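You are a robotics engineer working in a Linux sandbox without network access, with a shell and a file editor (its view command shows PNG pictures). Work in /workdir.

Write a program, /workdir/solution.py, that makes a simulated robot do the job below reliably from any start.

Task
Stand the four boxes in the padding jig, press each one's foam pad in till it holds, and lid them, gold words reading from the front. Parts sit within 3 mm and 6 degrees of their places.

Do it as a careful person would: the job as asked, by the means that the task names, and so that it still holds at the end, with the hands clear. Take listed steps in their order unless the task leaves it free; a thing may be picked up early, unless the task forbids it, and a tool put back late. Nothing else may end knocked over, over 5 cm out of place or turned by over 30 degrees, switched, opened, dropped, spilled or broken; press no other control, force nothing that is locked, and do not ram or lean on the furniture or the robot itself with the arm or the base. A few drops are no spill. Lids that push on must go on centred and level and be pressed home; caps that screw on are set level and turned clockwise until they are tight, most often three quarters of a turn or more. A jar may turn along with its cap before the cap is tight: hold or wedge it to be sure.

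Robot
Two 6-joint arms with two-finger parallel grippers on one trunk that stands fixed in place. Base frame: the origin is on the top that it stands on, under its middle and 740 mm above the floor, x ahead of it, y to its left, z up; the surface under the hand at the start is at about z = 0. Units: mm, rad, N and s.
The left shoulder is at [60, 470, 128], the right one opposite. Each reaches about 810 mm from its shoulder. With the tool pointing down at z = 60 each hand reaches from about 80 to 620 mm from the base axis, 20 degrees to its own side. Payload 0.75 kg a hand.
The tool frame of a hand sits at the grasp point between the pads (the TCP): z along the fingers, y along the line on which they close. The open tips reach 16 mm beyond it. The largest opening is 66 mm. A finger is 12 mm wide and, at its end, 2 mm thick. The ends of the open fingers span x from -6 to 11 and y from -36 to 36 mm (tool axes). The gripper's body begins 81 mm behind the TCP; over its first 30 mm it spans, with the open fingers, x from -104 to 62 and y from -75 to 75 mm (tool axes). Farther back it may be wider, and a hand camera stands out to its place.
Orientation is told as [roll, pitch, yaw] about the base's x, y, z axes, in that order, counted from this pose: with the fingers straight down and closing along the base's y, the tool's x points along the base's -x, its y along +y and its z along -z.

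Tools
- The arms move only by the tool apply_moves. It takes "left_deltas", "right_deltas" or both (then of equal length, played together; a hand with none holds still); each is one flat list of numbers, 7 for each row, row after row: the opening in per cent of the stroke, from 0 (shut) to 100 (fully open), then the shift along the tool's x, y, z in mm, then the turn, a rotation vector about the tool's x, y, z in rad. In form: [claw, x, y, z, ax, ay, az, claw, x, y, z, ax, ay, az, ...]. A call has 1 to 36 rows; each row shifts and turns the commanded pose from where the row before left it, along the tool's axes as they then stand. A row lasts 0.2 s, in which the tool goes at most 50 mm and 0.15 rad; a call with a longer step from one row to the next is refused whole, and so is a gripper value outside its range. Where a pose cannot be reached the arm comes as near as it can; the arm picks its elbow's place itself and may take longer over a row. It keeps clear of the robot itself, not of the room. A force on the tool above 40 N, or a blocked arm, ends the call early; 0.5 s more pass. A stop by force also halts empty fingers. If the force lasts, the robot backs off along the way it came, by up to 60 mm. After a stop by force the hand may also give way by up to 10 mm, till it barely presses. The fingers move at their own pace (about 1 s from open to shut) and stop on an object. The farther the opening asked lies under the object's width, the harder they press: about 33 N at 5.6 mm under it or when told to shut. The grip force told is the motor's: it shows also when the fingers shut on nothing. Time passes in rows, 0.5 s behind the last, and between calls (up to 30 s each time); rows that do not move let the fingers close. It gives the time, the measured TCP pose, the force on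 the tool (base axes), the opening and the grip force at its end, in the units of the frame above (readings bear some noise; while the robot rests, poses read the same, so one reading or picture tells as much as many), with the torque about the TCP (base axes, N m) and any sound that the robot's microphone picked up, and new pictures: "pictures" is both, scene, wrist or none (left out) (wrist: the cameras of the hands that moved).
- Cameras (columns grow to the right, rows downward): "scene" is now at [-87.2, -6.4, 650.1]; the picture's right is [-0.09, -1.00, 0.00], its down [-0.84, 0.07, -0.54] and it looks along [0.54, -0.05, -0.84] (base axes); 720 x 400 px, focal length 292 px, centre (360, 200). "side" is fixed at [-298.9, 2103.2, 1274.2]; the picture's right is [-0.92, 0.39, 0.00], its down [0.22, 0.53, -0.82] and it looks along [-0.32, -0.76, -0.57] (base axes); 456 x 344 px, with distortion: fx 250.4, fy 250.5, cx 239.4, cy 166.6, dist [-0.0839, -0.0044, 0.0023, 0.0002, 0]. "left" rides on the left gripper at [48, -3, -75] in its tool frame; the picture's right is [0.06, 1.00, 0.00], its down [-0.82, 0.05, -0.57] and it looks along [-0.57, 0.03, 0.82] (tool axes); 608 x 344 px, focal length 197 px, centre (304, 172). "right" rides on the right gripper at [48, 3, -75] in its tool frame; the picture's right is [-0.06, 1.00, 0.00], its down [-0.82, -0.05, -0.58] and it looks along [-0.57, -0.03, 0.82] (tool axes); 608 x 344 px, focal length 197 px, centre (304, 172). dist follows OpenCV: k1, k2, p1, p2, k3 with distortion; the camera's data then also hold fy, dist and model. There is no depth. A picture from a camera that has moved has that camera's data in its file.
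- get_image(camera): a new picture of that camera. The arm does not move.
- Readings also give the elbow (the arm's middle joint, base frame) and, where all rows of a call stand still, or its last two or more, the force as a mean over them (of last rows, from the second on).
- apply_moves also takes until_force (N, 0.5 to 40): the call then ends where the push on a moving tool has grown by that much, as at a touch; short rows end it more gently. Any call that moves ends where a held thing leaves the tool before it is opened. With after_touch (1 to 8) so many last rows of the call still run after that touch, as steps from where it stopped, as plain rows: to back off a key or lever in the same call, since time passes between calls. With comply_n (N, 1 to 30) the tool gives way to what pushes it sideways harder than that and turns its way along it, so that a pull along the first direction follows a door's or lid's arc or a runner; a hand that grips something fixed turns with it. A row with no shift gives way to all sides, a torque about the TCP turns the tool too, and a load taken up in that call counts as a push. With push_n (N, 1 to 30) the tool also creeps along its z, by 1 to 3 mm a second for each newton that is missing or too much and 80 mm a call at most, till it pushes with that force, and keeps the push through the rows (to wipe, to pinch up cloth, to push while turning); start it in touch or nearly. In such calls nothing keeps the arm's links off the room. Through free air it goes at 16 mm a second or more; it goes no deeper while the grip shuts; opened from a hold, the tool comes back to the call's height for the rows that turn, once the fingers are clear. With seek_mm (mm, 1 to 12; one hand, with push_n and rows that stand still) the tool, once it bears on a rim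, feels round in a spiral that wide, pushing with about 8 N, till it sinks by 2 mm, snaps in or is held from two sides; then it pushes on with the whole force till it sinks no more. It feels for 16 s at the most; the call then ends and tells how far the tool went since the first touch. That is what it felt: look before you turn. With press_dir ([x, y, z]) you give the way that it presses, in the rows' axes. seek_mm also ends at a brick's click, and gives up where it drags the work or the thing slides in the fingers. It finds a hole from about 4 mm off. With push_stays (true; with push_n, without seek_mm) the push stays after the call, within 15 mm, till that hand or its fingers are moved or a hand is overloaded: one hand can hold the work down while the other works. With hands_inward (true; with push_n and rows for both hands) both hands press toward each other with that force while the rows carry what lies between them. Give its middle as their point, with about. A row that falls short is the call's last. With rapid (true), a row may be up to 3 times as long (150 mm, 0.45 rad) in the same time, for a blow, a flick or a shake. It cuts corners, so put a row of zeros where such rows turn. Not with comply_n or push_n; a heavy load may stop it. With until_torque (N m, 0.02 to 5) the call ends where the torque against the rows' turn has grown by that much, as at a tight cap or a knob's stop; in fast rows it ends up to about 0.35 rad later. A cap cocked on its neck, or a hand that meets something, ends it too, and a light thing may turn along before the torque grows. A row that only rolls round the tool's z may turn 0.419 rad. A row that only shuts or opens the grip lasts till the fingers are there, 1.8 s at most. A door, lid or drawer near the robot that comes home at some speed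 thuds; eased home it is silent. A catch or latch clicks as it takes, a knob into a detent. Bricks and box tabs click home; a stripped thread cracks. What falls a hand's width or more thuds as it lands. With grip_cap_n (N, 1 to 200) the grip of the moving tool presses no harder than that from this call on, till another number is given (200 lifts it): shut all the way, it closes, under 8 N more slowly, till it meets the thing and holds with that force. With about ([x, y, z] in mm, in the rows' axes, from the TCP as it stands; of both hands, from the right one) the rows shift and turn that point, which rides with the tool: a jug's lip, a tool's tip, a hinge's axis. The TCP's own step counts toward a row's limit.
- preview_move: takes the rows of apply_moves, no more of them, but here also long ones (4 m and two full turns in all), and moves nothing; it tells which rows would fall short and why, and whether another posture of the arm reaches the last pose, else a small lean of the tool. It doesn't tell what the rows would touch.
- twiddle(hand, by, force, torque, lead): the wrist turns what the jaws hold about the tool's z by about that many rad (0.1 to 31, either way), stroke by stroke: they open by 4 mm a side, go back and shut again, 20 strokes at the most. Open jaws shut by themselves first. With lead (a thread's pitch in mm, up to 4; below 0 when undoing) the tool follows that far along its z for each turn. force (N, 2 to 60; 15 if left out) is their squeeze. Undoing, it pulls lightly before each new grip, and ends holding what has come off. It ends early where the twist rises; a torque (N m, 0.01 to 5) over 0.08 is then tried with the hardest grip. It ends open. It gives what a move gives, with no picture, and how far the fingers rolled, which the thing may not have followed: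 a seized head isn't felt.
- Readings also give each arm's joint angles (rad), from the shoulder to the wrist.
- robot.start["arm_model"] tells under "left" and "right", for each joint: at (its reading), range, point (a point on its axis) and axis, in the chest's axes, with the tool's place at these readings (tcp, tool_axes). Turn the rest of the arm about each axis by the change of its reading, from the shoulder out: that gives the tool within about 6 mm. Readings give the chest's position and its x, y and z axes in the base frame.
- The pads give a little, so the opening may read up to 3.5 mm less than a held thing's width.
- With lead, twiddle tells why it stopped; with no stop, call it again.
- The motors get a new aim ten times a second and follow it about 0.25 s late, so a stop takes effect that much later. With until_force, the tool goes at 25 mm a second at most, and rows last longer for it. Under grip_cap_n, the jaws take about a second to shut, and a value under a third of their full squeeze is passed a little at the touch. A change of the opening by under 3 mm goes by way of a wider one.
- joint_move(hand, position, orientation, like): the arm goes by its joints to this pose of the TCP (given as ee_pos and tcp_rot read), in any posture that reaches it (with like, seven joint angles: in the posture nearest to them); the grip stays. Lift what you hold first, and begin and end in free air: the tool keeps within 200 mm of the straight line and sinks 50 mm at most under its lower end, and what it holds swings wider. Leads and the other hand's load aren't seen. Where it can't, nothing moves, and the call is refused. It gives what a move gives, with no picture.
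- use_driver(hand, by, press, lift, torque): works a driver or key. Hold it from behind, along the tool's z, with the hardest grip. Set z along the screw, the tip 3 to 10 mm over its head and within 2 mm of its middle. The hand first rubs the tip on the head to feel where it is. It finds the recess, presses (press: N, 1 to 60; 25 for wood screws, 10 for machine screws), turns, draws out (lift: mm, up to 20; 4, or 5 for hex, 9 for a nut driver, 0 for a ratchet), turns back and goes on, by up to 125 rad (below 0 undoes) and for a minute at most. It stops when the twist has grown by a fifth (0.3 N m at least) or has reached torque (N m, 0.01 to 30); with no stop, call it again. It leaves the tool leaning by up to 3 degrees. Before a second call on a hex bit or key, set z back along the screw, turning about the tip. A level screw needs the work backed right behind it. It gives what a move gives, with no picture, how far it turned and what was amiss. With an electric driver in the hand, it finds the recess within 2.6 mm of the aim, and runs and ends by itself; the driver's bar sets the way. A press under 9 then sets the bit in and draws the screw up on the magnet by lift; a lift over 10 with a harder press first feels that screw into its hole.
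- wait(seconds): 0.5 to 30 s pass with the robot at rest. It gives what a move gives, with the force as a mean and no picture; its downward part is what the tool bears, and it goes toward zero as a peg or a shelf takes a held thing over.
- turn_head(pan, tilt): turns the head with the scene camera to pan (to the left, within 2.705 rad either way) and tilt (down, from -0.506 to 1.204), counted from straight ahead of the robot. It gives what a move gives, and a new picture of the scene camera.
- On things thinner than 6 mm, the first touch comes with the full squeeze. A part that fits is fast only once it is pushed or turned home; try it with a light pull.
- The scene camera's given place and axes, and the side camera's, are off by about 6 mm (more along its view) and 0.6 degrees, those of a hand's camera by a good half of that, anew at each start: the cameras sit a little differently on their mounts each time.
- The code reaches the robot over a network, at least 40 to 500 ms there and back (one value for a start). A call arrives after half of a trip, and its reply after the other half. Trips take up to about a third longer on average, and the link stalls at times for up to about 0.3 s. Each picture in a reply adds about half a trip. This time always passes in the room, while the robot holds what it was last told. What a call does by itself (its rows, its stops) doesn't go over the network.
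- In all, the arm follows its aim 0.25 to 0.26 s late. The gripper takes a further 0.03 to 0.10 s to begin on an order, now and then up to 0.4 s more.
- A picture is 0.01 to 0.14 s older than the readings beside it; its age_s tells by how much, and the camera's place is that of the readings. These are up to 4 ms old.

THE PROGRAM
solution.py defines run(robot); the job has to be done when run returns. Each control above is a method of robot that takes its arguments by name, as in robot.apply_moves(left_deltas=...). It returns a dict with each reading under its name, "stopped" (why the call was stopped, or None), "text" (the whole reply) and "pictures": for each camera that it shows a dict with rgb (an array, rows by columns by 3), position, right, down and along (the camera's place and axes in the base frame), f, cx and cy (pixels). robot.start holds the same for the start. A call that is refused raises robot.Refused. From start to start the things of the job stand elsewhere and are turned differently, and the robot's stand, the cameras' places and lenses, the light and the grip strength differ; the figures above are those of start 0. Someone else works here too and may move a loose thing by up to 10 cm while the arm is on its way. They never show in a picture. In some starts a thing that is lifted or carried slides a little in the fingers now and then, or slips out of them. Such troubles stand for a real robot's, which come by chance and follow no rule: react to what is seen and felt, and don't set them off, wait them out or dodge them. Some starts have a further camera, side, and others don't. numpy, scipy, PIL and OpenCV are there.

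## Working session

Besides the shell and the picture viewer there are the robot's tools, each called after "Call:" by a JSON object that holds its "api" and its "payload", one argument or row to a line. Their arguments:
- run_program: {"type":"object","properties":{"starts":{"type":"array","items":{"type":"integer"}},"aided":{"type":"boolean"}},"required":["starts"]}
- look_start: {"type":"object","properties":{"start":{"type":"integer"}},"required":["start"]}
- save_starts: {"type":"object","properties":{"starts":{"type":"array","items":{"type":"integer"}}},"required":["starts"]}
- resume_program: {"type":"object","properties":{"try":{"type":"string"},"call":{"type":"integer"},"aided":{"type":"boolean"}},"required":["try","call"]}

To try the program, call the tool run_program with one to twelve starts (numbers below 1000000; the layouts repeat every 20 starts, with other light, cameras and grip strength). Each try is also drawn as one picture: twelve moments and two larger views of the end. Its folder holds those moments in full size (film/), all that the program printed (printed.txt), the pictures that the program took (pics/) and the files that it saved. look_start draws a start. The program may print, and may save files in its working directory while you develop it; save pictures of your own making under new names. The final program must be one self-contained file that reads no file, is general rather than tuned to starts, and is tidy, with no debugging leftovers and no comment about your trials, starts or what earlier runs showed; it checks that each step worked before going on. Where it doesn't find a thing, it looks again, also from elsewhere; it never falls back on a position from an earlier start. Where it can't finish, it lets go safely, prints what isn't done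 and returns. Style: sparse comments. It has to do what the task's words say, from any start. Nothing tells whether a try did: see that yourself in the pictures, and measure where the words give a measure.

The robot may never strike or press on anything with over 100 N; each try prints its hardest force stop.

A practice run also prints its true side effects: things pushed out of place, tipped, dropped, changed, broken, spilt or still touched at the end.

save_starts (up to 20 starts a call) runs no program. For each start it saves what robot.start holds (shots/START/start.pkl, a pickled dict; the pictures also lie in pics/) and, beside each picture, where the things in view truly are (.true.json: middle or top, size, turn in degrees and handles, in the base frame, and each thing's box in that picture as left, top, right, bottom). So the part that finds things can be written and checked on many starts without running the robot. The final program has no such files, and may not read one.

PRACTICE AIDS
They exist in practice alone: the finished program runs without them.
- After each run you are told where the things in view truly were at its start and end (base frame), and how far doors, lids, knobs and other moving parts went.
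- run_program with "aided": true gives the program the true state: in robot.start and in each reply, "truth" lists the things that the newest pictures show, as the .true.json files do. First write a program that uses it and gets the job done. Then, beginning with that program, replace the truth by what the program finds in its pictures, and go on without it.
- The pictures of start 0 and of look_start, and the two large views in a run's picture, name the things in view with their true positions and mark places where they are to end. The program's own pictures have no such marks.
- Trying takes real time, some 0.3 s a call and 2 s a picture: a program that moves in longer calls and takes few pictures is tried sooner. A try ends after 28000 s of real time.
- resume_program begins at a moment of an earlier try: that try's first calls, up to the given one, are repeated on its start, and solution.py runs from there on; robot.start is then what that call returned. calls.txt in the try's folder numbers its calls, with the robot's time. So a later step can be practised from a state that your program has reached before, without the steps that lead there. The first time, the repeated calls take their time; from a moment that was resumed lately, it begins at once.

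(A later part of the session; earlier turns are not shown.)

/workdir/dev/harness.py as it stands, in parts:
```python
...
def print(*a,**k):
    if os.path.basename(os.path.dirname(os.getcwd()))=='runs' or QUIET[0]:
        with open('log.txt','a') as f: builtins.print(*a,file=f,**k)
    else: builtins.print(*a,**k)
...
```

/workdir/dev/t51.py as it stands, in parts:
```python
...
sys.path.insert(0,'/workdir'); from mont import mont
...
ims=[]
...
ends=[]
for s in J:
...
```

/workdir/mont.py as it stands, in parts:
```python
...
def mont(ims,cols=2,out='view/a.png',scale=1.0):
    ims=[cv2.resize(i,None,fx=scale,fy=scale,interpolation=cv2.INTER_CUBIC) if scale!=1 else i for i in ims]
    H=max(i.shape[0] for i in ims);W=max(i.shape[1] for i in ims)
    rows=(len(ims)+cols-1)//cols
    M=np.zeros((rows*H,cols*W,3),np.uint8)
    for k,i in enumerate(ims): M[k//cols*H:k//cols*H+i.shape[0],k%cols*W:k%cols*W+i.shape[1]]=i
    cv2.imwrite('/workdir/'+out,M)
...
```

Call:
{"api": "run_program", "payload": {
  "starts": [220,221,222,223,224,225,226,227,230,238,239,259]
}}

```text
start 220: the program ran to its end; ended at 938 s after 348 calls; force stops 0; side effects: none; picture: runs/039_start220/film.png
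truly, at the start (base frame, mm): ring box middle [138.0, 111.0, 17.0], turned -109.0 degrees; ring box lid middle [176.0, -97.0, 10.0], turned 91.0 degrees; ring box middle [235.0, 388.0, 17.0], turned -81.0 degrees; ring box lid middle [148.0, -273.0, 10.0], turned 0.0 degrees; earring box middle [362.0, 189.0, 14.0], turned -86.0 degrees; earring box lid middle [393.0, -210.0, 8.0], turned -91.0 degrees; earring box middle [365.0, 413.0, 25.0], turned 113.0 degrees; earring box lid middle [368.0, -337.0, 8.0], turned 115.0 degrees; ring pad middle [185.0, 234.0, 9.0], turned -121.0 degrees; ring pad middle [130.0, -26.0, 9.0], turned -97.0 degrees; earring pad middle [387.0, 314.0, 8.0], turned 30.0 degrees; earring pad middle [361.0, -114.0, 8.0], turned -91.0 degrees; leaflet middle [567.0, 129.0, 133.0], turned -98.0 degrees; clamp frame middle [334.0, 538.0, 16.0], turned 0.0 degrees
truly, at the end (base frame, mm): ring box middle [268.0, -4.0, 26.0], turned -90.0 degrees; ring box lid middle [268.0, 84.0, 35.0], turned -90.0 degrees; ring box lid middle [268.0, -5.0, 35.0], turned -90.0 degrees; earring box middle [361.0, -5.0, 23.0], turned 90.0 degrees; earring box lid middle [360.0, 85.0, 31.0], turned -90.0 degrees; earring box middle [360.0, 85.0, 23.0], turned -90.0 degrees; earring box lid middle [361.0, -5.0, 31.0], turned -90.0 degrees; ring pad middle [268.0, -4.0, 20.0], turned -90.0 degrees; earring pad middle [360.0, 85.0, 19.0], turned -91.0 degrees; earring pad middle [361.0, -5.0, 19.0], turned -90.0 degrees; clamp frame middle [334.0, 538.0, 16.0], turned 0.0 degrees; frame rest middle [334.0, 538.0, 6.0], turned -90.0 degrees; long divider middle [249.0, -633.0, 19.0], turned 0.0 degrees; spacer middle [249.0, 630.0, 11.0], turned -86.0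 degrees; thumb nut middle [319.0, 625.0, 7.0], turned 90.0 degrees; short divider middle [249.0, -665.0, 19.0], turned 0.0 degrees
The ring box is in its place.
The ring box is in its place.
The earring box is in its place.
The earring box is in its place.
The ring pad is in its place.
The ring pad is in its place.
The earring pad is in its place.
Trouble: the earring pad is not where it was.
The earring pad is in its place.
The ring lid is in its place.
The ring lid is in its place.
The earring lid is in its place.
The earring lid is in its place.
All four boxes are padded and lidded.

start 221: the program ran to its end; ended at 830 s after 310 calls; force stops 0; side effects: none; picture: runs/039_start221/film.png
truly, at the start (base frame, mm): ring box middle [168.0, 62.0, 17.0], turned -131.0 degrees; ring box lid middle [207.0, -287.0, 10.0], turned -89.0 degrees; ring box middle [256.0, 298.0, 17.0], turned -98.0 degrees; ring box lid middle [226.0, -435.0, 10.0], turned -25.0 degrees; earring box middle [446.0, 53.0, 14.0], turned -127.0 degrees; earring box lid middle [405.0, -320.0, 8.0], turned -87.0 degrees; earring box middle [386.0, 264.0, 25.0], turned 93.0 degrees; earring box lid middle [376.0, -412.0, 8.0], turned 84.0 degrees; ring pad middle [249.0, 154.0, 9.0], turned -108.0 degrees; ring pad middle [284.0, -204.0, 9.0], turned 50.0 degrees; earring pad middle [374.0, 155.0, 8.0], turned -87.0 degrees; earring pad middle [427.0, -205.0, 8.0], turned -130.0 degrees; leaflet middle [619.0, -172.0, 133.0], turned -88.0 degrees; clamp frame middle [334.0, 438.0, 16.0], turned 0.0 degrees; frame rest middle [334.0, 438.0, 6.0], turned -90.0 degrees
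truly, at the end (base frame, mm): ring box middle [269.0, -104.0, 26.0], turned -90.0 degrees; ring box lid middle [268.0, -14.0, 35.0], turned -90.0 degrees; ring box middle [268.0, -14.0, 26.0], turned 90.0 degrees; ring box lid middle [269.0, -104.0, 35.0], turned -90.0 degrees; earring box middle [360.0, -105.0, 23.0], turned -90.0 degrees; earring box lid middle [360.0, -16.0, 31.0], turned -90.0 degrees; earring box middle [360.0, -16.0, 23.0], turned 90.0 degrees; earring box lid middle [360.0, -105.0, 31.0], turned -90.0 degrees; ring pad middle [268.0, -14.0, 20.0], turned 91.0 degrees; ring pad middle [269.0, -104.0, 20.0], turned -89.0 degrees; earring pad middle [360.0, -16.0, 19.0], turned -91.0 degrees; earring pad middle [360.0, -105.0, 19.0], turned -90.0 degrees; spacer middle [249.0, 530.0, 11.0], turned -86.0 degrees; clamp frame middle [334.0, 438.0, 16.0], turned 0.0 degrees; thumb nut middle [319.0, 525.0, 7.0], turned 90.0 degrees; frame rest middle [334.0, 438.0, 6.0], turned -90.0 degrees
The ring box is in its place.
The ring box is in its place.
The earring box is in its place.
The earring box is in its place.
The ring pad is in its place.
The ring pad is in its place.
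The earring pad is in its place.
The earring pad is in its place.
The ring lid is in its place.
The ring lid is in its place.
The earring lid is in its place.
The earring lid is in its place.
All four boxes are padded and lidded.

start 222: the program ran to its end; ended at 896 s after 342 calls; force stops 0; side effects: none; picture: runs/039_start222/film.png
truly, at the start (base frame, mm): ring box middle [148.0, 65.0, 17.0], turned -89.0 degrees; ring box lid middle [186.0, -312.0, 10.0], turned -120.0 degrees; ring box middle [161.0, 262.0, 17.0], turned -69.0 degrees; ring box lid middle [219.0, -427.0, 10.0], turned 41.0 degrees; earring box middle [350.0, 104.0, 14.0], turned -86.0 degrees; earring box lid middle [369.0, -317.0, 8.0], turned -84.0 degrees; earring box middle [478.0, 246.0, 25.0], turned 129.0 degrees; earring box lid middle [491.0, -414.0, 8.0], turned 65.0 degrees; ring pad middle [259.0, 199.0, 9.0], turned -100.0 degrees; ring pad middle [152.0, -202.0, 9.0], turned -70.0 degrees; earring pad middle [375.0, 221.0, 8.0], turned 63.0 degrees; earring pad middle [367.0, -227.0, 8.0], turned -76.0 degrees; leaflet middle [561.0, -70.0, 133.0], turned -96.0 degrees; clamp frame middle [334.0, 438.0, 16.0], turned 0.0 degrees; frame rest middle [334.0, 438.0, 6.0], turned -90.0 degrees
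truly, at the end (base frame, mm): ring box middle [268.0, -105.0, 26.0], turned -180.0 degrees; ring box lid middle [268.0, -15.0, 35.0], turned -91.0 degrees; ring box middle [269.0, -15.0, 26.0], turned 0.0 degrees; ring box lid middle [268.0, -105.0, 35.0], turned -90.0 degrees; earring box middle [360.0, -105.0, 23.0], turned -90.0 degrees; earring box lid middle [362.0, -14.0, 31.0], turned -90.0 degrees; earring box middle [362.0, -14.0, 23.0], turned -90.0 degrees; earring box lid middle [360.0, -104.0, 31.0], turned -90.0 degrees; ring pad middle [269.0, -15.0, 20.0], turned 90.0 degrees; earring pad middle [362.0, -14.0, 19.0], turned -90.0 degrees; earring pad middle [360.0, -105.0, 19.0], turned 90.0 degrees; spacer middle [249.0, 530.0, 11.0], turned -86.0 degrees; clamp frame middle [334.0, 438.0, 16.0], turned 0.0 degrees; thumb nut middle [319.0, 525.0, 7.0], turned 90.0 degrees; frame rest middle [334.0, 438.0, 6.0], turned -90.0 degrees; thumb nut middle [389.0, 525.0, 7.0], turned 90.0 degrees
The ring box is in its place.
The ring box is in its place.
The earring box is in its place.
Trouble: the earring box is not where it was.
The earring box is in its place.
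The ring pad is in its place.
The ring pad is in its place.
The earring pad is in its place.
The earring pad is in its place.
The ring lid is in its place.
The ring lid is in its place.
The earring lid is in its place.
The earring lid is in its place.
All four boxes are padded and lidded.

start 223: the program ran to its end; ended at 845 s after 318 calls; force stops 0; side effects: none; picture: runs/039_start223/film.png
truly, at the start (base frame, mm): ring box middle [211.0, 75.0, 17.0], turned -105.0 degrees; ring box lid middle [134.0, -265.0, 10.0], turned 92.0 degrees; ring box middle [145.0, 257.0, 17.0], turned -128.0 degrees; ring box lid middle [330.0, -331.0, 10.0], turned 24.0 degrees; earring box middle [376.0, 91.0, 14.0], turned -100.0 degrees; earring box lid middle [455.0, -296.0, 8.0], turned -99.0 degrees; earring box middle [354.0, 297.0, 25.0], turned 103.0 degrees; earring box lid middle [363.0, -433.0, 8.0], turned 73.0 degrees; ring pad middle [277.0, 156.0, 9.0], turned -84.0 degrees; ring pad middle [144.0, -108.0, 9.0], turned -69.0 degrees; earring pad middle [368.0, 196.0, 8.0], turned -158.0 degrees; earring pad middle [376.0, -196.0, 8.0], turned -99.0 degrees; leaflet middle [544.0, -19.0, 133.0], turned -88.0 degrees; clamp frame middle [334.0, 438.0, 16.0], turned 0.0 degrees; frame rest middle [334.0, 438.0, 6.0], turned -90.0 degrees
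truly, at the end (base frame, mm): ring box middle [269.0, -104.0, 26.0], turned -90.0 degrees; ring box lid middle [268.0, -15.0, 35.0], turned -90.0 degrees; ring box middle [268.0, -15.0, 26.0], turned 90.0 degrees; ring box lid middle [269.0, -104.0, 35.0], turned -90.0 degrees; earring box middle [360.0, -106.0, 23.0], turned -90.0 degrees; earring box lid middle [361.0, -15.0, 31.0], turned -90.0 degrees; earring box middle [361.0, -15.0, 23.0], turned 90.0 degrees; earring box lid middle [361.0, -105.0, 31.0], turned -90.0 degrees; ring pad middle [268.0, -15.0, 20.0], turned 90.0 degrees; ring pad middle [269.0, -104.0, 20.0], turned 90.0 degrees; earring pad middle [361.0, -15.0, 19.0], turned 90.0 degrees; earring pad middle [360.0, -106.0, 19.0], turned -90.0 degrees; clamp frame middle [334.0, 438.0, 16.0], turned 0.0 degrees; spacer middle [249.0, 530.0, 11.0], turned -86.0 degrees; frame rest middle [334.0, 438.0, 6.0], turned -90.0 degrees; thumb nut middle [319.0, 525.0, 7.0], turned 90.0 degrees
The ring box is in its place.
The ring box is in its place.
The earring box is in its place.
Trouble: the earring box is not where it was.
The earring box is in its place.
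The ring pad is in its place.
The ring pad is in its place.
The earring pad is in its place.
The earring pad is in its place.
The ring lid is in its place.
The ring lid is in its place.
The earring lid is in its place.
The earring lid is in its place.
All four boxes are padded and lidded.

start 224: the program ran to its end; ended at 932 s after 337 calls; force stops 0; side effects: none; picture: runs/039_start224/film.png
truly, at the start (base frame, mm): 
truly, at the end (base frame, mm): ring box middle [268.0, -105.0, 26.0], turned 0.0 degrees; ring box lid middle [268.0, -14.0, 35.0], turned -90.0 degrees; ring box middle [269.0, -14.0, 26.0], turned 0.0 degrees; ring box lid middle [268.0, -105.0, 35.0], turned -90.0 degrees; earring box middle [360.0, -105.0, 23.0], turned -90.0 degrees; earring box lid middle [360.0, -15.0, 31.0], turned -90.0 degrees; earring box middle [361.0, -15.0, 23.0], turned -90.0 degrees; earring box lid middle [361.0, -105.0, 31.0], turned -90.0 degrees; ring pad middle [269.0, -14.0, 20.0], turned -90.0 degrees; ring pad middle [268.0, -105.0, 20.0], turned 90.0 degrees; earring pad middle [361.0, -15.0, 19.0], turned -89.0 degrees; earring pad middle [360.0, -105.0, 19.0], turned -90.0 degrees; spacer middle [249.0, 530.0, 11.0], turned -86.0 degrees; clamp frame middle [334.0, 438.0, 16.0], turned 0.0 degrees; frame rest middle [334.0, 438.0, 6.0], turned -90.0 degrees; thumb nut middle [319.0, 525.0, 7.0], turned 90.0 degrees
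The ring box is in its place.
The ring box is in its place.
The earring box is in its place.
The earring box is in its place.
The ring pad is in its place.
The ring pad is in its place.
The earring pad is in its place.
The earring pad is in its place.
The ring lid is in its place.
The ring lid is in its place.
The earring lid is in its place.
The earring lid is in its place.
All four boxes are padded and lidded.

start 225: the program ran to its end; ended at 921 s after 341 calls; force stops 0; side effects: none; picture: runs/039_start225/film.png
truly, at the start (base frame, mm): ring box middle [231.0, 198.0, 17.0], turned -66.0 degrees; ring box lid middle [153.0, -74.0, 10.0], turned 167.0 degrees; ring box middle [161.0, 316.0, 17.0], turned -118.0 degrees; ring box lid middle [221.0, -332.0, 10.0], turned 71.0 degrees; earring box middle [388.0, 177.0, 14.0], turned 115.0 degrees; earring box lid middle [464.0, -194.0, 8.0], turned -87.0 degrees; earring box middle [422.0, 395.0, 25.0], turned 104.0 degrees; earring box lid middle [418.0, -301.0, 8.0], turned 88.0 degrees; ring pad middle [241.0, 291.0, 9.0], turned -81.0 degrees; ring pad middle [275.0, -137.0, 9.0], turned -70.0 degrees; earring pad middle [360.0, 264.0, 8.0], turned -86.0 degrees; earring pad middle [373.0, -111.0, 8.0], turned -77.0 degrees; leaflet middle [588.0, 86.0, 133.0], turned -100.0 degrees
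truly, at the end (base frame, mm): ring box middle [268.0, -5.0, 26.0], turned 0.0 degrees; ring box lid middle [268.0, 87.0, 35.0], turned -90.0 degrees; ring box middle [268.0, 86.0, 26.0], turned 90.0 degrees; ring box lid middle [268.0, -4.0, 35.0], turned -90.0 degrees; earring box middle [361.0, -5.0, 23.0], turned -90.0 degrees; earring box lid middle [360.0, 86.0, 31.0], turned -90.0 degrees; earring box middle [360.0, 86.0, 23.0], turned -90.0 degrees; earring box lid middle [360.0, -5.0, 31.0], turned -90.0 degrees; ring pad middle [268.0, -5.0, 20.0], turned 90.0 degrees; earring pad middle [360.0, 86.0, 19.0], turned -90.0 degrees; earring pad middle [361.0, -5.0, 19.0], turned -90.0 degrees; clamp frame middle [334.0, 538.0, 16.0], turned 0.0 degrees; frame rest middle [334.0, 538.0, 6.0], turned -90.0 degrees; long divider middle [249.0, -633.0, 19.0], turned 0.0 degrees; spacer middle [249.0, 630.0, 11.0], turned -86.0 degrees; thumb nut middle [319.0, 625.0, 7.0], turned 90.0 degrees
Trouble: the ring box is not where it was.
The ring box is in its place.
The ring box is in its place.
The earring box is in its place.
The earring box is in its place.
The ring pad is in its place.
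The ring pad is in its place.
The earring pad is in its place.
The earring pad is in its place.
The ring lid is in its place.
The ring lid is in its place.
The earring lid is in its place.
The earring lid is in its place.
All four boxes are padded and lidded.

start 226: the program ran to its end; ended at 819 s after 306 calls; force stops 0; side effects: none; picture: runs/039_start226/film.png
truly, at the start (base frame, mm): 
truly, at the end (base frame, mm): ring box middle [268.0, -105.0, 26.0], turned -180.0 degrees; ring box lid middle [268.0, -14.0, 35.0], turned -90.0 degrees; ring box middle [268.0, -15.0, 26.0], turned 0.0 degrees; ring box lid middle [268.0, -105.0, 35.0], turned -90.0 degrees; earring box middle [361.0, -105.0, 23.0], turned -90.0 degrees; earring box lid middle [361.0, -14.0, 31.0], turned -90.0 degrees; earring box middle [361.0, -14.0, 23.0], turned -90.0 degrees; earring box lid middle [362.0, -105.0, 31.0], turned -90.0 degrees; ring pad middle [268.0, -15.0, 20.0], turned 91.0 degrees; ring pad middle [268.0, -105.0, 20.0], turned 90.0 degrees; earring pad middle [361.0, -14.0, 19.0], turned 90.0 degrees; earring pad middle [361.0, -105.0, 19.0], turned 90.0 degrees; clamp frame middle [334.0, 438.0, 16.0], turned 0.0 degrees; spacer middle [249.0, 530.0, 11.0], turned -86.0 degrees; frame rest middle [334.0, 438.0, 6.0], turned -90.0 degrees; thumb nut middle [319.0, 525.0, 7.0], turned 90.0 degrees
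The ring box is in its place.
The ring box is in its place.
The earring box is in its place.
The earring box is in its place.
The ring pad is in its place.
The ring pad is in its place.
The earring pad is in its place.
The earring pad is in its place.
The ring lid is in its place.
The ring lid is in its place.
The earring lid is in its place.
The earring lid is in its place.
All four boxes are padded and lidded.

start 227: the program ran to its end; ended at 957 s after 356 calls; force stops 0; side effects: none; picture: runs/039_start227/film.png
truly, at the start (base frame, mm): ring box middle [272.0, 104.0, 17.0], turned -89.0 degrees; ring box lid middle [162.0, -228.0, 10.0], turned -129.0 degrees; ring box middle [188.0, 282.0, 17.0], turned -77.0 degrees; ring box lid middle [321.0, -328.0, 10.0], turned 32.0 degrees; earring box middle [384.0, 61.0, 14.0], turned -92.0 degrees; earring box lid middle [438.0, -301.0, 8.0], turned -93.0 degrees; earring box middle [427.0, 306.0, 25.0], turned 88.0 degrees; earring box lid middle [428.0, -422.0, 8.0], turned 65.0 degrees; ring pad middle [154.0, 134.0, 9.0], turned -112.0 degrees; ring pad middle [262.0, -235.0, 9.0], turned -86.0 degrees; earring pad middle [347.0, 215.0, 8.0], turned -100.0 degrees; earring pad middle [364.0, -226.0, 8.0], turned -84.0 degrees; leaflet middle [563.0, 10.0, 133.0], turned -84.0 degrees; clamp frame middle [334.0, 438.0, 16.0], turned 0.0 degrees; frame rest middle [334.0, 438.0, 6.0], turned -90.0 degrees
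truly, at the end (base frame, mm): ring box middle [268.0, -105.0, 26.0], turned -180.0 degrees; ring box lid middle [268.0, -15.0, 35.0], turned -90.0 degrees; ring box middle [268.0, -15.0, 26.0], turned 0.0 degrees; ring box lid middle [268.0, -106.0, 35.0], turned -90.0 degrees; earring box middle [360.0, -105.0, 23.0], turned -90.0 degrees; earring box lid middle [360.0, -16.0, 31.0], turned -90.0 degrees; earring box middle [360.0, -15.0, 23.0], turned -90.0 degrees; earring box lid middle [360.0, -105.0, 31.0], turned -90.0 degrees; ring pad middle [268.0, -15.0, 20.0], turned -90.0 degrees; ring pad middle [268.0, -105.0, 20.0], turned -90.0 degrees; earring pad middle [360.0, -15.0, 19.0], turned -90.0 degrees; earring pad middle [360.0, -105.0, 19.0], turned -90.0 degrees; spacer middle [249.0, 530.0, 11.0], turned -86.0 degrees; clamp frame middle [334.0, 438.0, 16.0], turned 0.0 degrees; frame rest middle [334.0, 438.0, 6.0], turned -90.0 degrees; thumb nut middle [319.0, 525.0, 7.0], turned 90.0 degrees
The ring box is in its place.
The ring box is in its place.
The earring box is in its place.
The earring box is in its place.
The ring pad is in its place.
The ring pad is in its place.
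The earring pad is in its place.
The earring pad is in its place.
Trouble: the ring lid slipped out of the fingers.
The ring lid is in its place.
The ring lid is in its place.
The earring lid is in its place.
The earring lid is in its place.
All four boxes are padded and lidded.

start 230: the program ran to its end; ended at 870 s after 302 calls; force stops 0; side effects: none; picture: runs/039_start230/film.png
truly, at the start (base frame, mm): ring box middle [160.0, 104.0, 17.0], turned 66.0 degrees; ring box lid middle [185.0, -203.0, 10.0], turned -62.0 degrees; ring box middle [323.0, 414.0, 17.0], turned -112.0 degrees; ring box lid middle [222.0, -289.0, 10.0], turned -7.0 degrees; earring box middle [410.0, 201.0, 14.0], turned -128.0 degrees; earring box lid middle [363.0, -206.0, 8.0], turned -98.0 degrees; earring box middle [450.0, 366.0, 25.0], turned 94.0 degrees; earring box lid middle [438.0, -333.0, 8.0], turned -117.0 degrees; ring pad middle [243.0, 280.0, 9.0], turned -111.0 degrees; ring pad middle [252.0, -83.0, 9.0], turned -98.0 degrees; earring pad middle [290.0, 197.0, 8.0], turned -74.0 degrees; earring pad middle [389.0, -104.0, 8.0], turned -100.0 degrees; leaflet middle [592.0, 33.0, 133.0], turned -96.0 degrees
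truly, at the end (base frame, mm): ring box middle [268.0, -5.0, 26.0], turned 90.0 degrees; ring box lid middle [268.0, 84.0, 35.0], turned -90.0 degrees; ring box middle [269.0, 85.0, 26.0], turned 90.0 degrees; ring box lid middle [268.0, -5.0, 35.0], turned -90.0 degrees; earring box middle [361.0, -5.0, 23.0], turned 90.0 degrees; earring box lid middle [360.0, 86.0, 31.0], turned -90.0 degrees; earring box middle [360.0, 85.0, 23.0], turned -90.0 degrees; earring box lid middle [360.0, -5.0, 31.0], turned -90.0 degrees; ring pad middle [268.0, -5.0, 20.0], turned -90.0 degrees; earring pad middle [360.0, 85.0, 19.0], turned -90.0 degrees; earring pad middle [361.0, -5.0, 19.0], turned 90.0 degrees; clamp frame middle [334.0, 538.0, 16.0], turned 0.0 degrees; frame rest middle [334.0, 538.0, 6.0], turned -90.0 degrees; long divider middle [249.0, -633.0, 19.0], turned 0.0 degrees; spacer middle [249.0, 630.0, 11.0], turned -86.0 degrees; thumb nut middle [319.0, 625.0, 7.0], turned 90.0 degrees
The ring box is in its place.
The ring box is in its place.
The earring box is in its place.
The earring box is in its place.
The ring pad is in its place.
The ring pad is in its place.
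The earring pad is in its place.
The earring pad is in its place.
The ring lid is in its place.
The ring lid is in its place.
The earring lid is in its place.
The earring lid is in its place.
All four boxes are padded and lidded.

start 238: the program ran to its end; ended at 880 s after 340 calls; force stops 0; side effects: none; picture: runs/039_start238/film.png
truly, at the start (base frame, mm): ring box middle [208.0, 213.0, 17.0], turned -103.0 degrees; ring box lid middle [194.0, -217.0, 10.0], turned -92.0 degrees; ring box middle [120.0, 321.0, 17.0], turned -120.0 degrees; ring box lid middle [131.0, -326.0, 10.0], turned -26.0 degrees; earring box middle [397.0, 182.0, 14.0], turned -62.0 degrees; earring box lid middle [345.0, -208.0, 8.0], turned -79.0 degrees; earring box middle [334.0, 389.0, 25.0], turned 77.0 degrees; earring box lid middle [377.0, -324.0, 8.0], turned 74.0 degrees; ring pad middle [102.0, 167.0, 9.0], turned -126.0 degrees; ring pad middle [232.0, -111.0, 9.0], turned -72.0 degrees; earring pad middle [326.0, 303.0, 8.0], turned -56.0 degrees; earring pad middle [330.0, -107.0, 8.0], turned 105.0 degrees; leaflet middle [565.0, -48.0, 133.0], turned -92.0 degrees
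truly, at the end (base frame, mm): ring box middle [218.0, -5.0, 26.0], turned -90.0 degrees; ring box lid middle [218.0, 86.0, 35.0], turned -90.0 degrees; ring box middle [218.0, 86.0, 26.0], turned 90.0 degrees; ring box lid middle [218.0, -5.0, 35.0], turned -90.0 degrees; earring box middle [310.0, -5.0, 23.0], turned 89.0 degrees; earring box lid middle [310.0, 86.0, 31.0], turned -90.0 degrees; earring box middle [310.0, 86.0, 23.0], turned -90.0 degrees; earring box lid middle [310.0, -6.0, 31.0], turned -90.0 degrees; clamp frame middle [284.0, 538.0, 16.0], turned 0.0 degrees; frame rest middle [284.0, 538.0, 6.0], turned -90.0 degrees; thumb nut middle [269.0, 625.0, 7.0], turned 90.0 degrees; spacer middle [199.0, 630.0, 11.0], turned -86.0 degrees; long divider middle [199.0, -633.0, 19.0], turned 0.0 degrees; thumb nut middle [339.0, 625.0, 7.0], turned 90.0 degrees; short divider middle [199.0, -665.0, 19.0], turned 0.0 degrees; divider holder middle [199.0, -665.0, 8.0], turned -90.0 degrees
The ring box is in its place.
The ring box is in its place.
The earring box is in its place.
The earring box is in its place.
The ring pad is in its place.
Trouble: the ring pad is not where it was.
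Trouble: the ring pad slipped out of the fingers.
The ring pad is in its place.
The earring pad is in its place.
The earring pad is in its place.
The ring lid is in its place.
The ring lid is in its place.
The earring lid is in its place.
The earring lid is in its place.
All four boxes are padded and lidded.

start 239: the program ran to its end; ended at 826 s after 329 calls; force stops 0; side effects: none; picture: runs/039_start239/film.png
truly, at the start (base frame, mm): ring box middle [209.0, 197.0, 17.0], turned -47.0 degrees; ring box lid middle [125.0, -167.0, 10.0], turned -75.0 degrees; ring box middle [188.0, 401.0, 17.0], turned -95.0 degrees; ring box lid middle [158.0, -262.0, 10.0], turned -13.0 degrees; earring box middle [326.0, 194.0, 14.0], turned -116.0 degrees; earring box lid middle [427.0, -131.0, 8.0], turned -88.0 degrees; earring box middle [328.0, 365.0, 25.0], turned 71.0 degrees; earring box lid middle [379.0, -234.0, 8.0], turned 73.0 degrees; ring pad middle [126.0, 274.0, 9.0], turned -111.0 degrees; ring pad middle [110.0, -72.0, 9.0], turned -84.0 degrees; earring pad middle [324.0, 284.0, 8.0], turned -99.0 degrees; earring pad middle [290.0, -95.0, 8.0], turned -102.0 degrees; leaflet middle [526.0, 144.0, 133.0], turned -81.0 degrees; long divider middle [199.0, -633.0, 19.0], turned 0.0 degrees; short divider middle [199.0, -665.0, 19.0], turned 0.0 degrees; divider holder middle [199.0, -665.0, 8.0], turned -90.0 degrees
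truly, at the end (base frame, mm): ring box middle [218.0, -5.0, 26.0], turned 0.0 degrees; ring box lid middle [218.0, 86.0, 35.0], turned -90.0 degrees; ring box middle [218.0, 86.0, 26.0], turned 0.0 degrees; ring box lid middle [218.0, -5.0, 35.0], turned -90.0 degrees; earring box middle [310.0, -5.0, 23.0], turned 89.0 degrees; earring box lid middle [311.0, 86.0, 31.0], turned -90.0 degrees; earring box middle [310.0, 86.0, 23.0], turned -90.0 degrees; earring box lid middle [310.0, -5.0, 31.0], turned -91.0 degrees; ring pad middle [218.0, 86.0, 20.0], turned 90.0 degrees; ring pad middle [218.0, -5.0, 20.0], turned 90.0 degrees; earring pad middle [310.0, 86.0, 19.0], turned 90.0 degrees; earring pad middle [310.0, -5.0, 19.0], turned -91.0 degrees; clamp frame middle [284.0, 538.0, 16.0], turned 0.0 degrees; frame rest middle [284.0, 538.0, 6.0], turned -90.0 degrees; thumb nut middle [269.0, 625.0, 7.0], turned 90.0 degrees; spacer middle [199.0, 630.0, 11.0], turned -86.0 degrees
The ring box is in its place.
Trouble: the ring box slipped out of the fingers.
The ring box is in its place.
The earring box is in its place.
The earring box is in its place.
The ring pad is in its place.
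The ring pad is in its place.
The earring pad is in its place.
The earring pad is in its place.
The ring lid is in its place.
The ring lid is in its place.
The earring lid is in its place.
The earring lid is in its place.
All four boxes are padded and lidded.

start 259: the program ran to its end; ended at 989 s after 360 calls; force stops 0; side effects: none; picture: runs/039_start259/film.png
truly, at the start (base frame, mm): ring box middle [209.0, 197.0, 17.0], turned -47.0 degrees; ring box lid middle [125.0, -167.0, 10.0], turned -75.0 degrees; ring box middle [188.0, 401.0, 17.0], turned -95.0 degrees; ring box lid middle [158.0, -262.0, 10.0], turned -13.0 degrees; earring box middle [326.0, 194.0, 14.0], turned -116.0 degrees; earring box lid middle [427.0, -131.0, 8.0], turned -88.0 degrees; earring box middle [328.0, 365.0, 25.0], turned 71.0 degrees; earring box lid middle [379.0, -234.0, 8.0], turned 73.0 degrees; ring pad middle [126.0, 274.0, 9.0], turned -111.0 degrees; ring pad middle [110.0, -72.0, 9.0], turned -84.0 degrees; earring pad middle [324.0, 284.0, 8.0], turned -99.0 degrees; earring pad middle [290.0, -95.0, 8.0], turned -102.0 degrees; leaflet middle [526.0, 144.0, 133.0], turned -81.0 degrees; long divider middle [199.0, -633.0, 19.0], turned 0.0 degrees; clamp frame middle [284.0, 538.0, 16.0], turned 0.0 degrees; short divider middle [199.0, -665.0, 19.0], turned 0.0 degrees
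truly, at the end (base frame, mm): ring box middle [218.0, -6.0, 26.0], turned 0.0 degrees; ring box lid middle [219.0, 86.0, 35.0], turned -91.0 degrees; ring box middle [218.0, 86.0, 26.0], turned 90.0 degrees; ring box lid middle [219.0, -6.0, 35.0], turned -90.0 degrees; earring box middle [311.0, -5.0, 23.0], turned 90.0 degrees; earring box lid middle [310.0, 85.0, 31.0], turned -90.0 degrees; earring box middle [310.0, 85.0, 23.0], turned -90.0 degrees; earring box lid middle [311.0, -4.0, 31.0], turned -90.0 degrees; ring pad middle [218.0, 86.0, 20.0], turned 90.0 degrees; ring pad middle [218.0, -6.0, 20.0], turned -90.0 degrees; earring pad middle [310.0, 85.0, 19.0], turned 90.0 degrees; earring pad middle [311.0, -5.0, 19.0], turned -90.0 degrees; clamp frame middle [284.0, 538.0, 16.0], turned 0.0 degrees; frame rest middle [284.0, 538.0, 6.0], turned -90.0 degrees; long divider middle [199.0, -633.0, 19.0], turned 0.0 degrees; thumb nut middle [269.0, 625.0, 7.0], turned 90.0 degrees
The ring box is in its place.
The ring box is in its place.
The earring box is in its place.
The earring box is in its place.
Trouble: the ring pad slipped out of the fingers.
The ring pad is in its place.
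The ring pad is in its place.
The earring pad is in its place.
The earring pad is in its place.
The ring lid is in its place.
The ring lid is in its place.
The earring lid is in its place.
The earring lid is in its place.
All four boxes are padded and lidded.
```

```bash
cd /workdir && cmp solution.py final_v5.py && cmp solution.py runs/039_start259/solution.py && echo same && python3 - <<'E'
import re
s=open('dev/t47.py').read()
s=re.sub(r'J=\{.*\}','J={220:(268,-5),221:(268,-105),222:(268,-105),223:(268,-105),224:(268,-105),225:(268,-5),226:(268,-105),227:(268,-105),230:(268,-5),238:(218,-5),239:(218,-5),259:(218,-5)}',s).replace('038_','039_')
s+='''
ends=[]
for s in J:
    im=cv2.imread(sorted(glob.glob(f'/workdir/runs/039_start{s}/film/*.png'))[-1]); h,w=im.shape[:2]
    im=cv2.resize(im[h//8:h*7//8,w//5:w*4//5],(432,300),interpolation=cv2.INTER_CUBIC); cv2.putText(im,str(s),(4,290),0,.6,(0,255,255),2); ends.append(im)
mont(ends,3,out='view/h.png')
'''
open('dev/t51.py','w').write(s)
E
python3 dev/t51.py; grep -n "#" solution.py | grep -v -- "-----" | cut -c1-140
```

```text
same
13:# Width, length, height. A lid's words stand upright toward its +y.
284:        # A face that is seen at a grazing angle mirrors the room and loses its colour.
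286:        # Foam can't be told from the jig's shaded side.
822:# Joint travel that ends each approach, so that friction always holds the arm back the same way.
826:# A finger's outline: x, the distance outward from its pad, z.
829:# The rail, the camera, the bracket opposite to it, the fingers' roots and the wrist.
1295:# Farther than this to either side of the jig, things of other jobs may lie.
1717:        # The hand gives way a little after each press, so it may read high on a part that is home.
```

View /workdir/view/e.png

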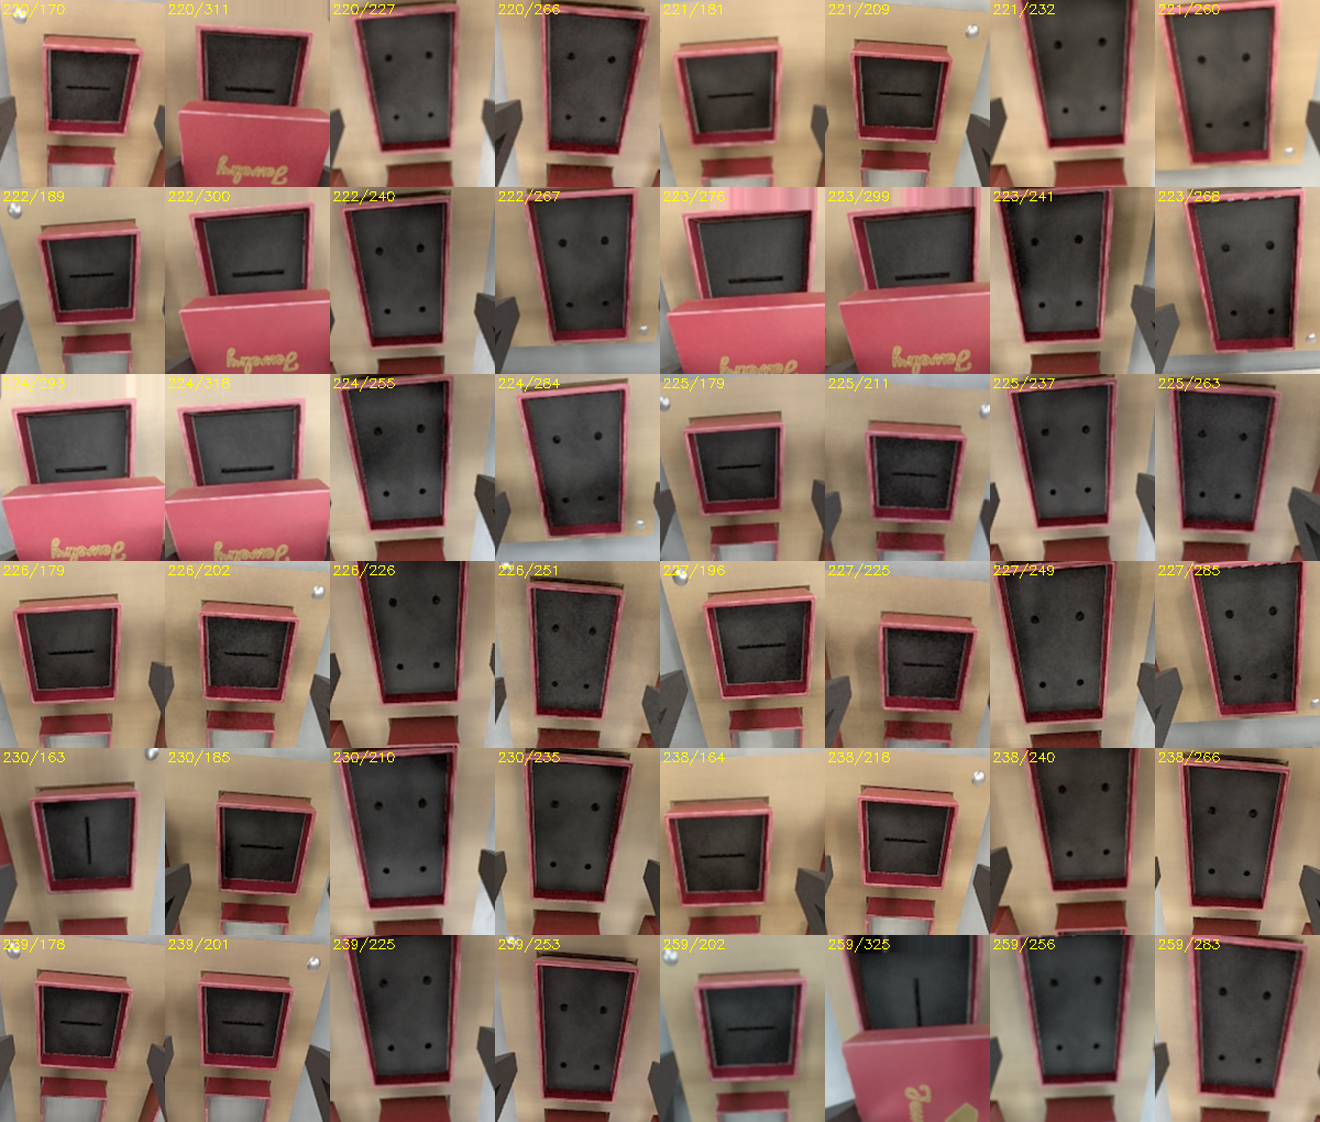

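View /workdir/view/h.png

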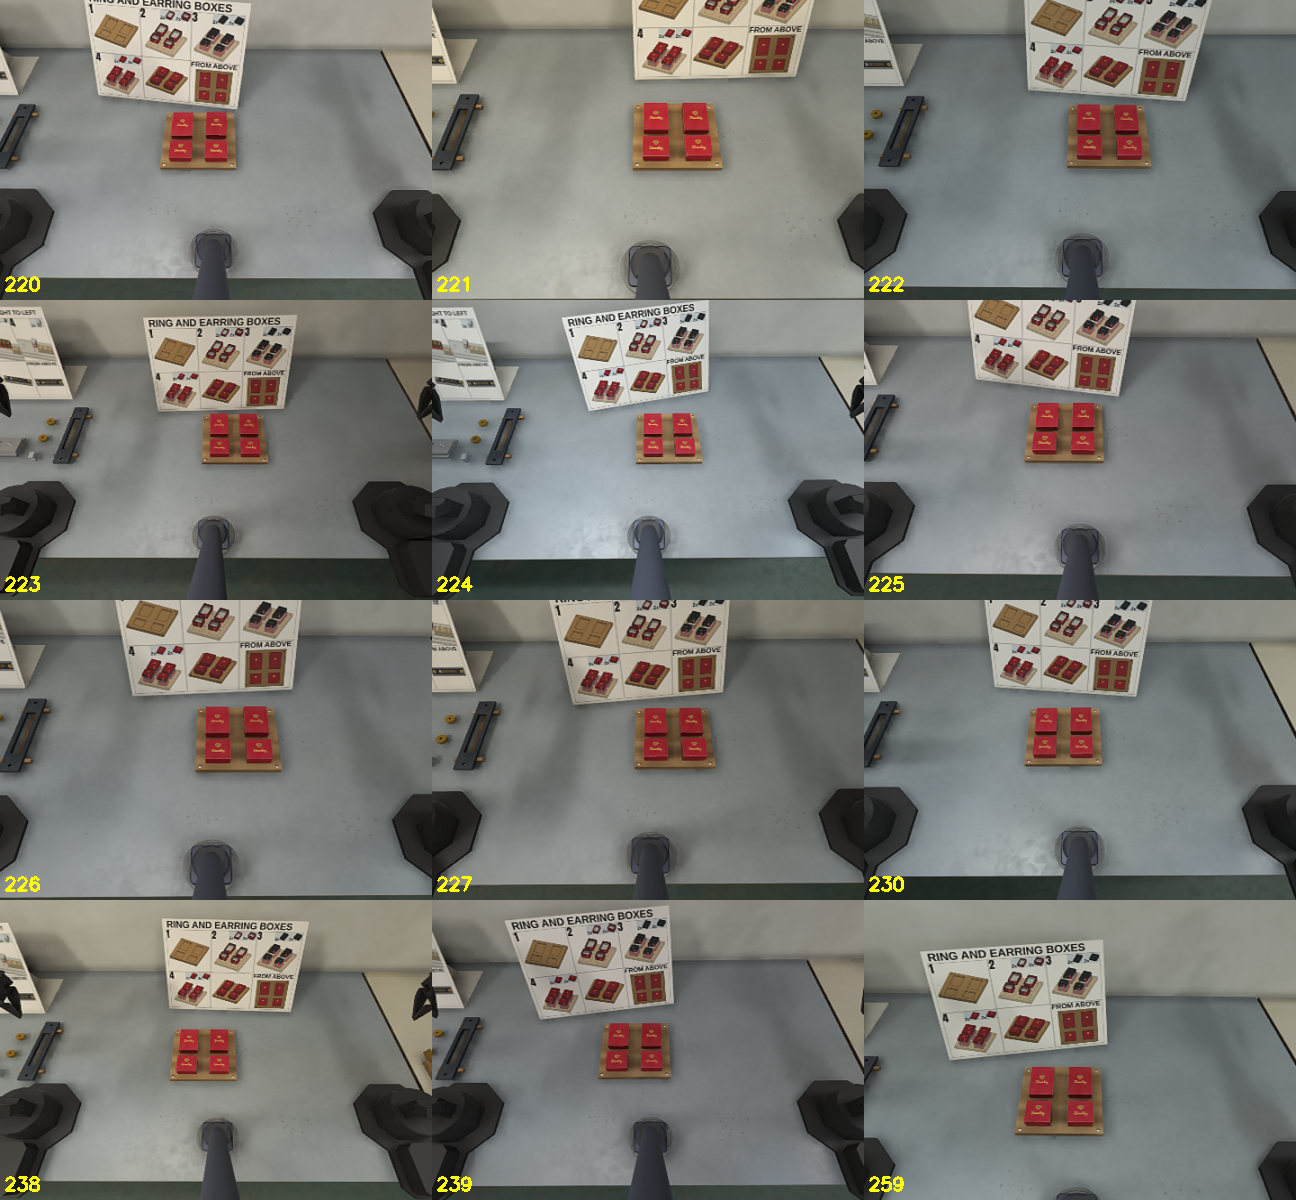

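```bash
cd /workdir && cmp solution.py final_v5.py && echo identical && python3 -c "import ast;ast.parse(open('solution.py').read());print('parses')" && wc -l solution.py && grep -nE "open\(|pickle|truth|np\.load|imread" solution.py | head
```

```text
identical
parses
1929 solution.py
```

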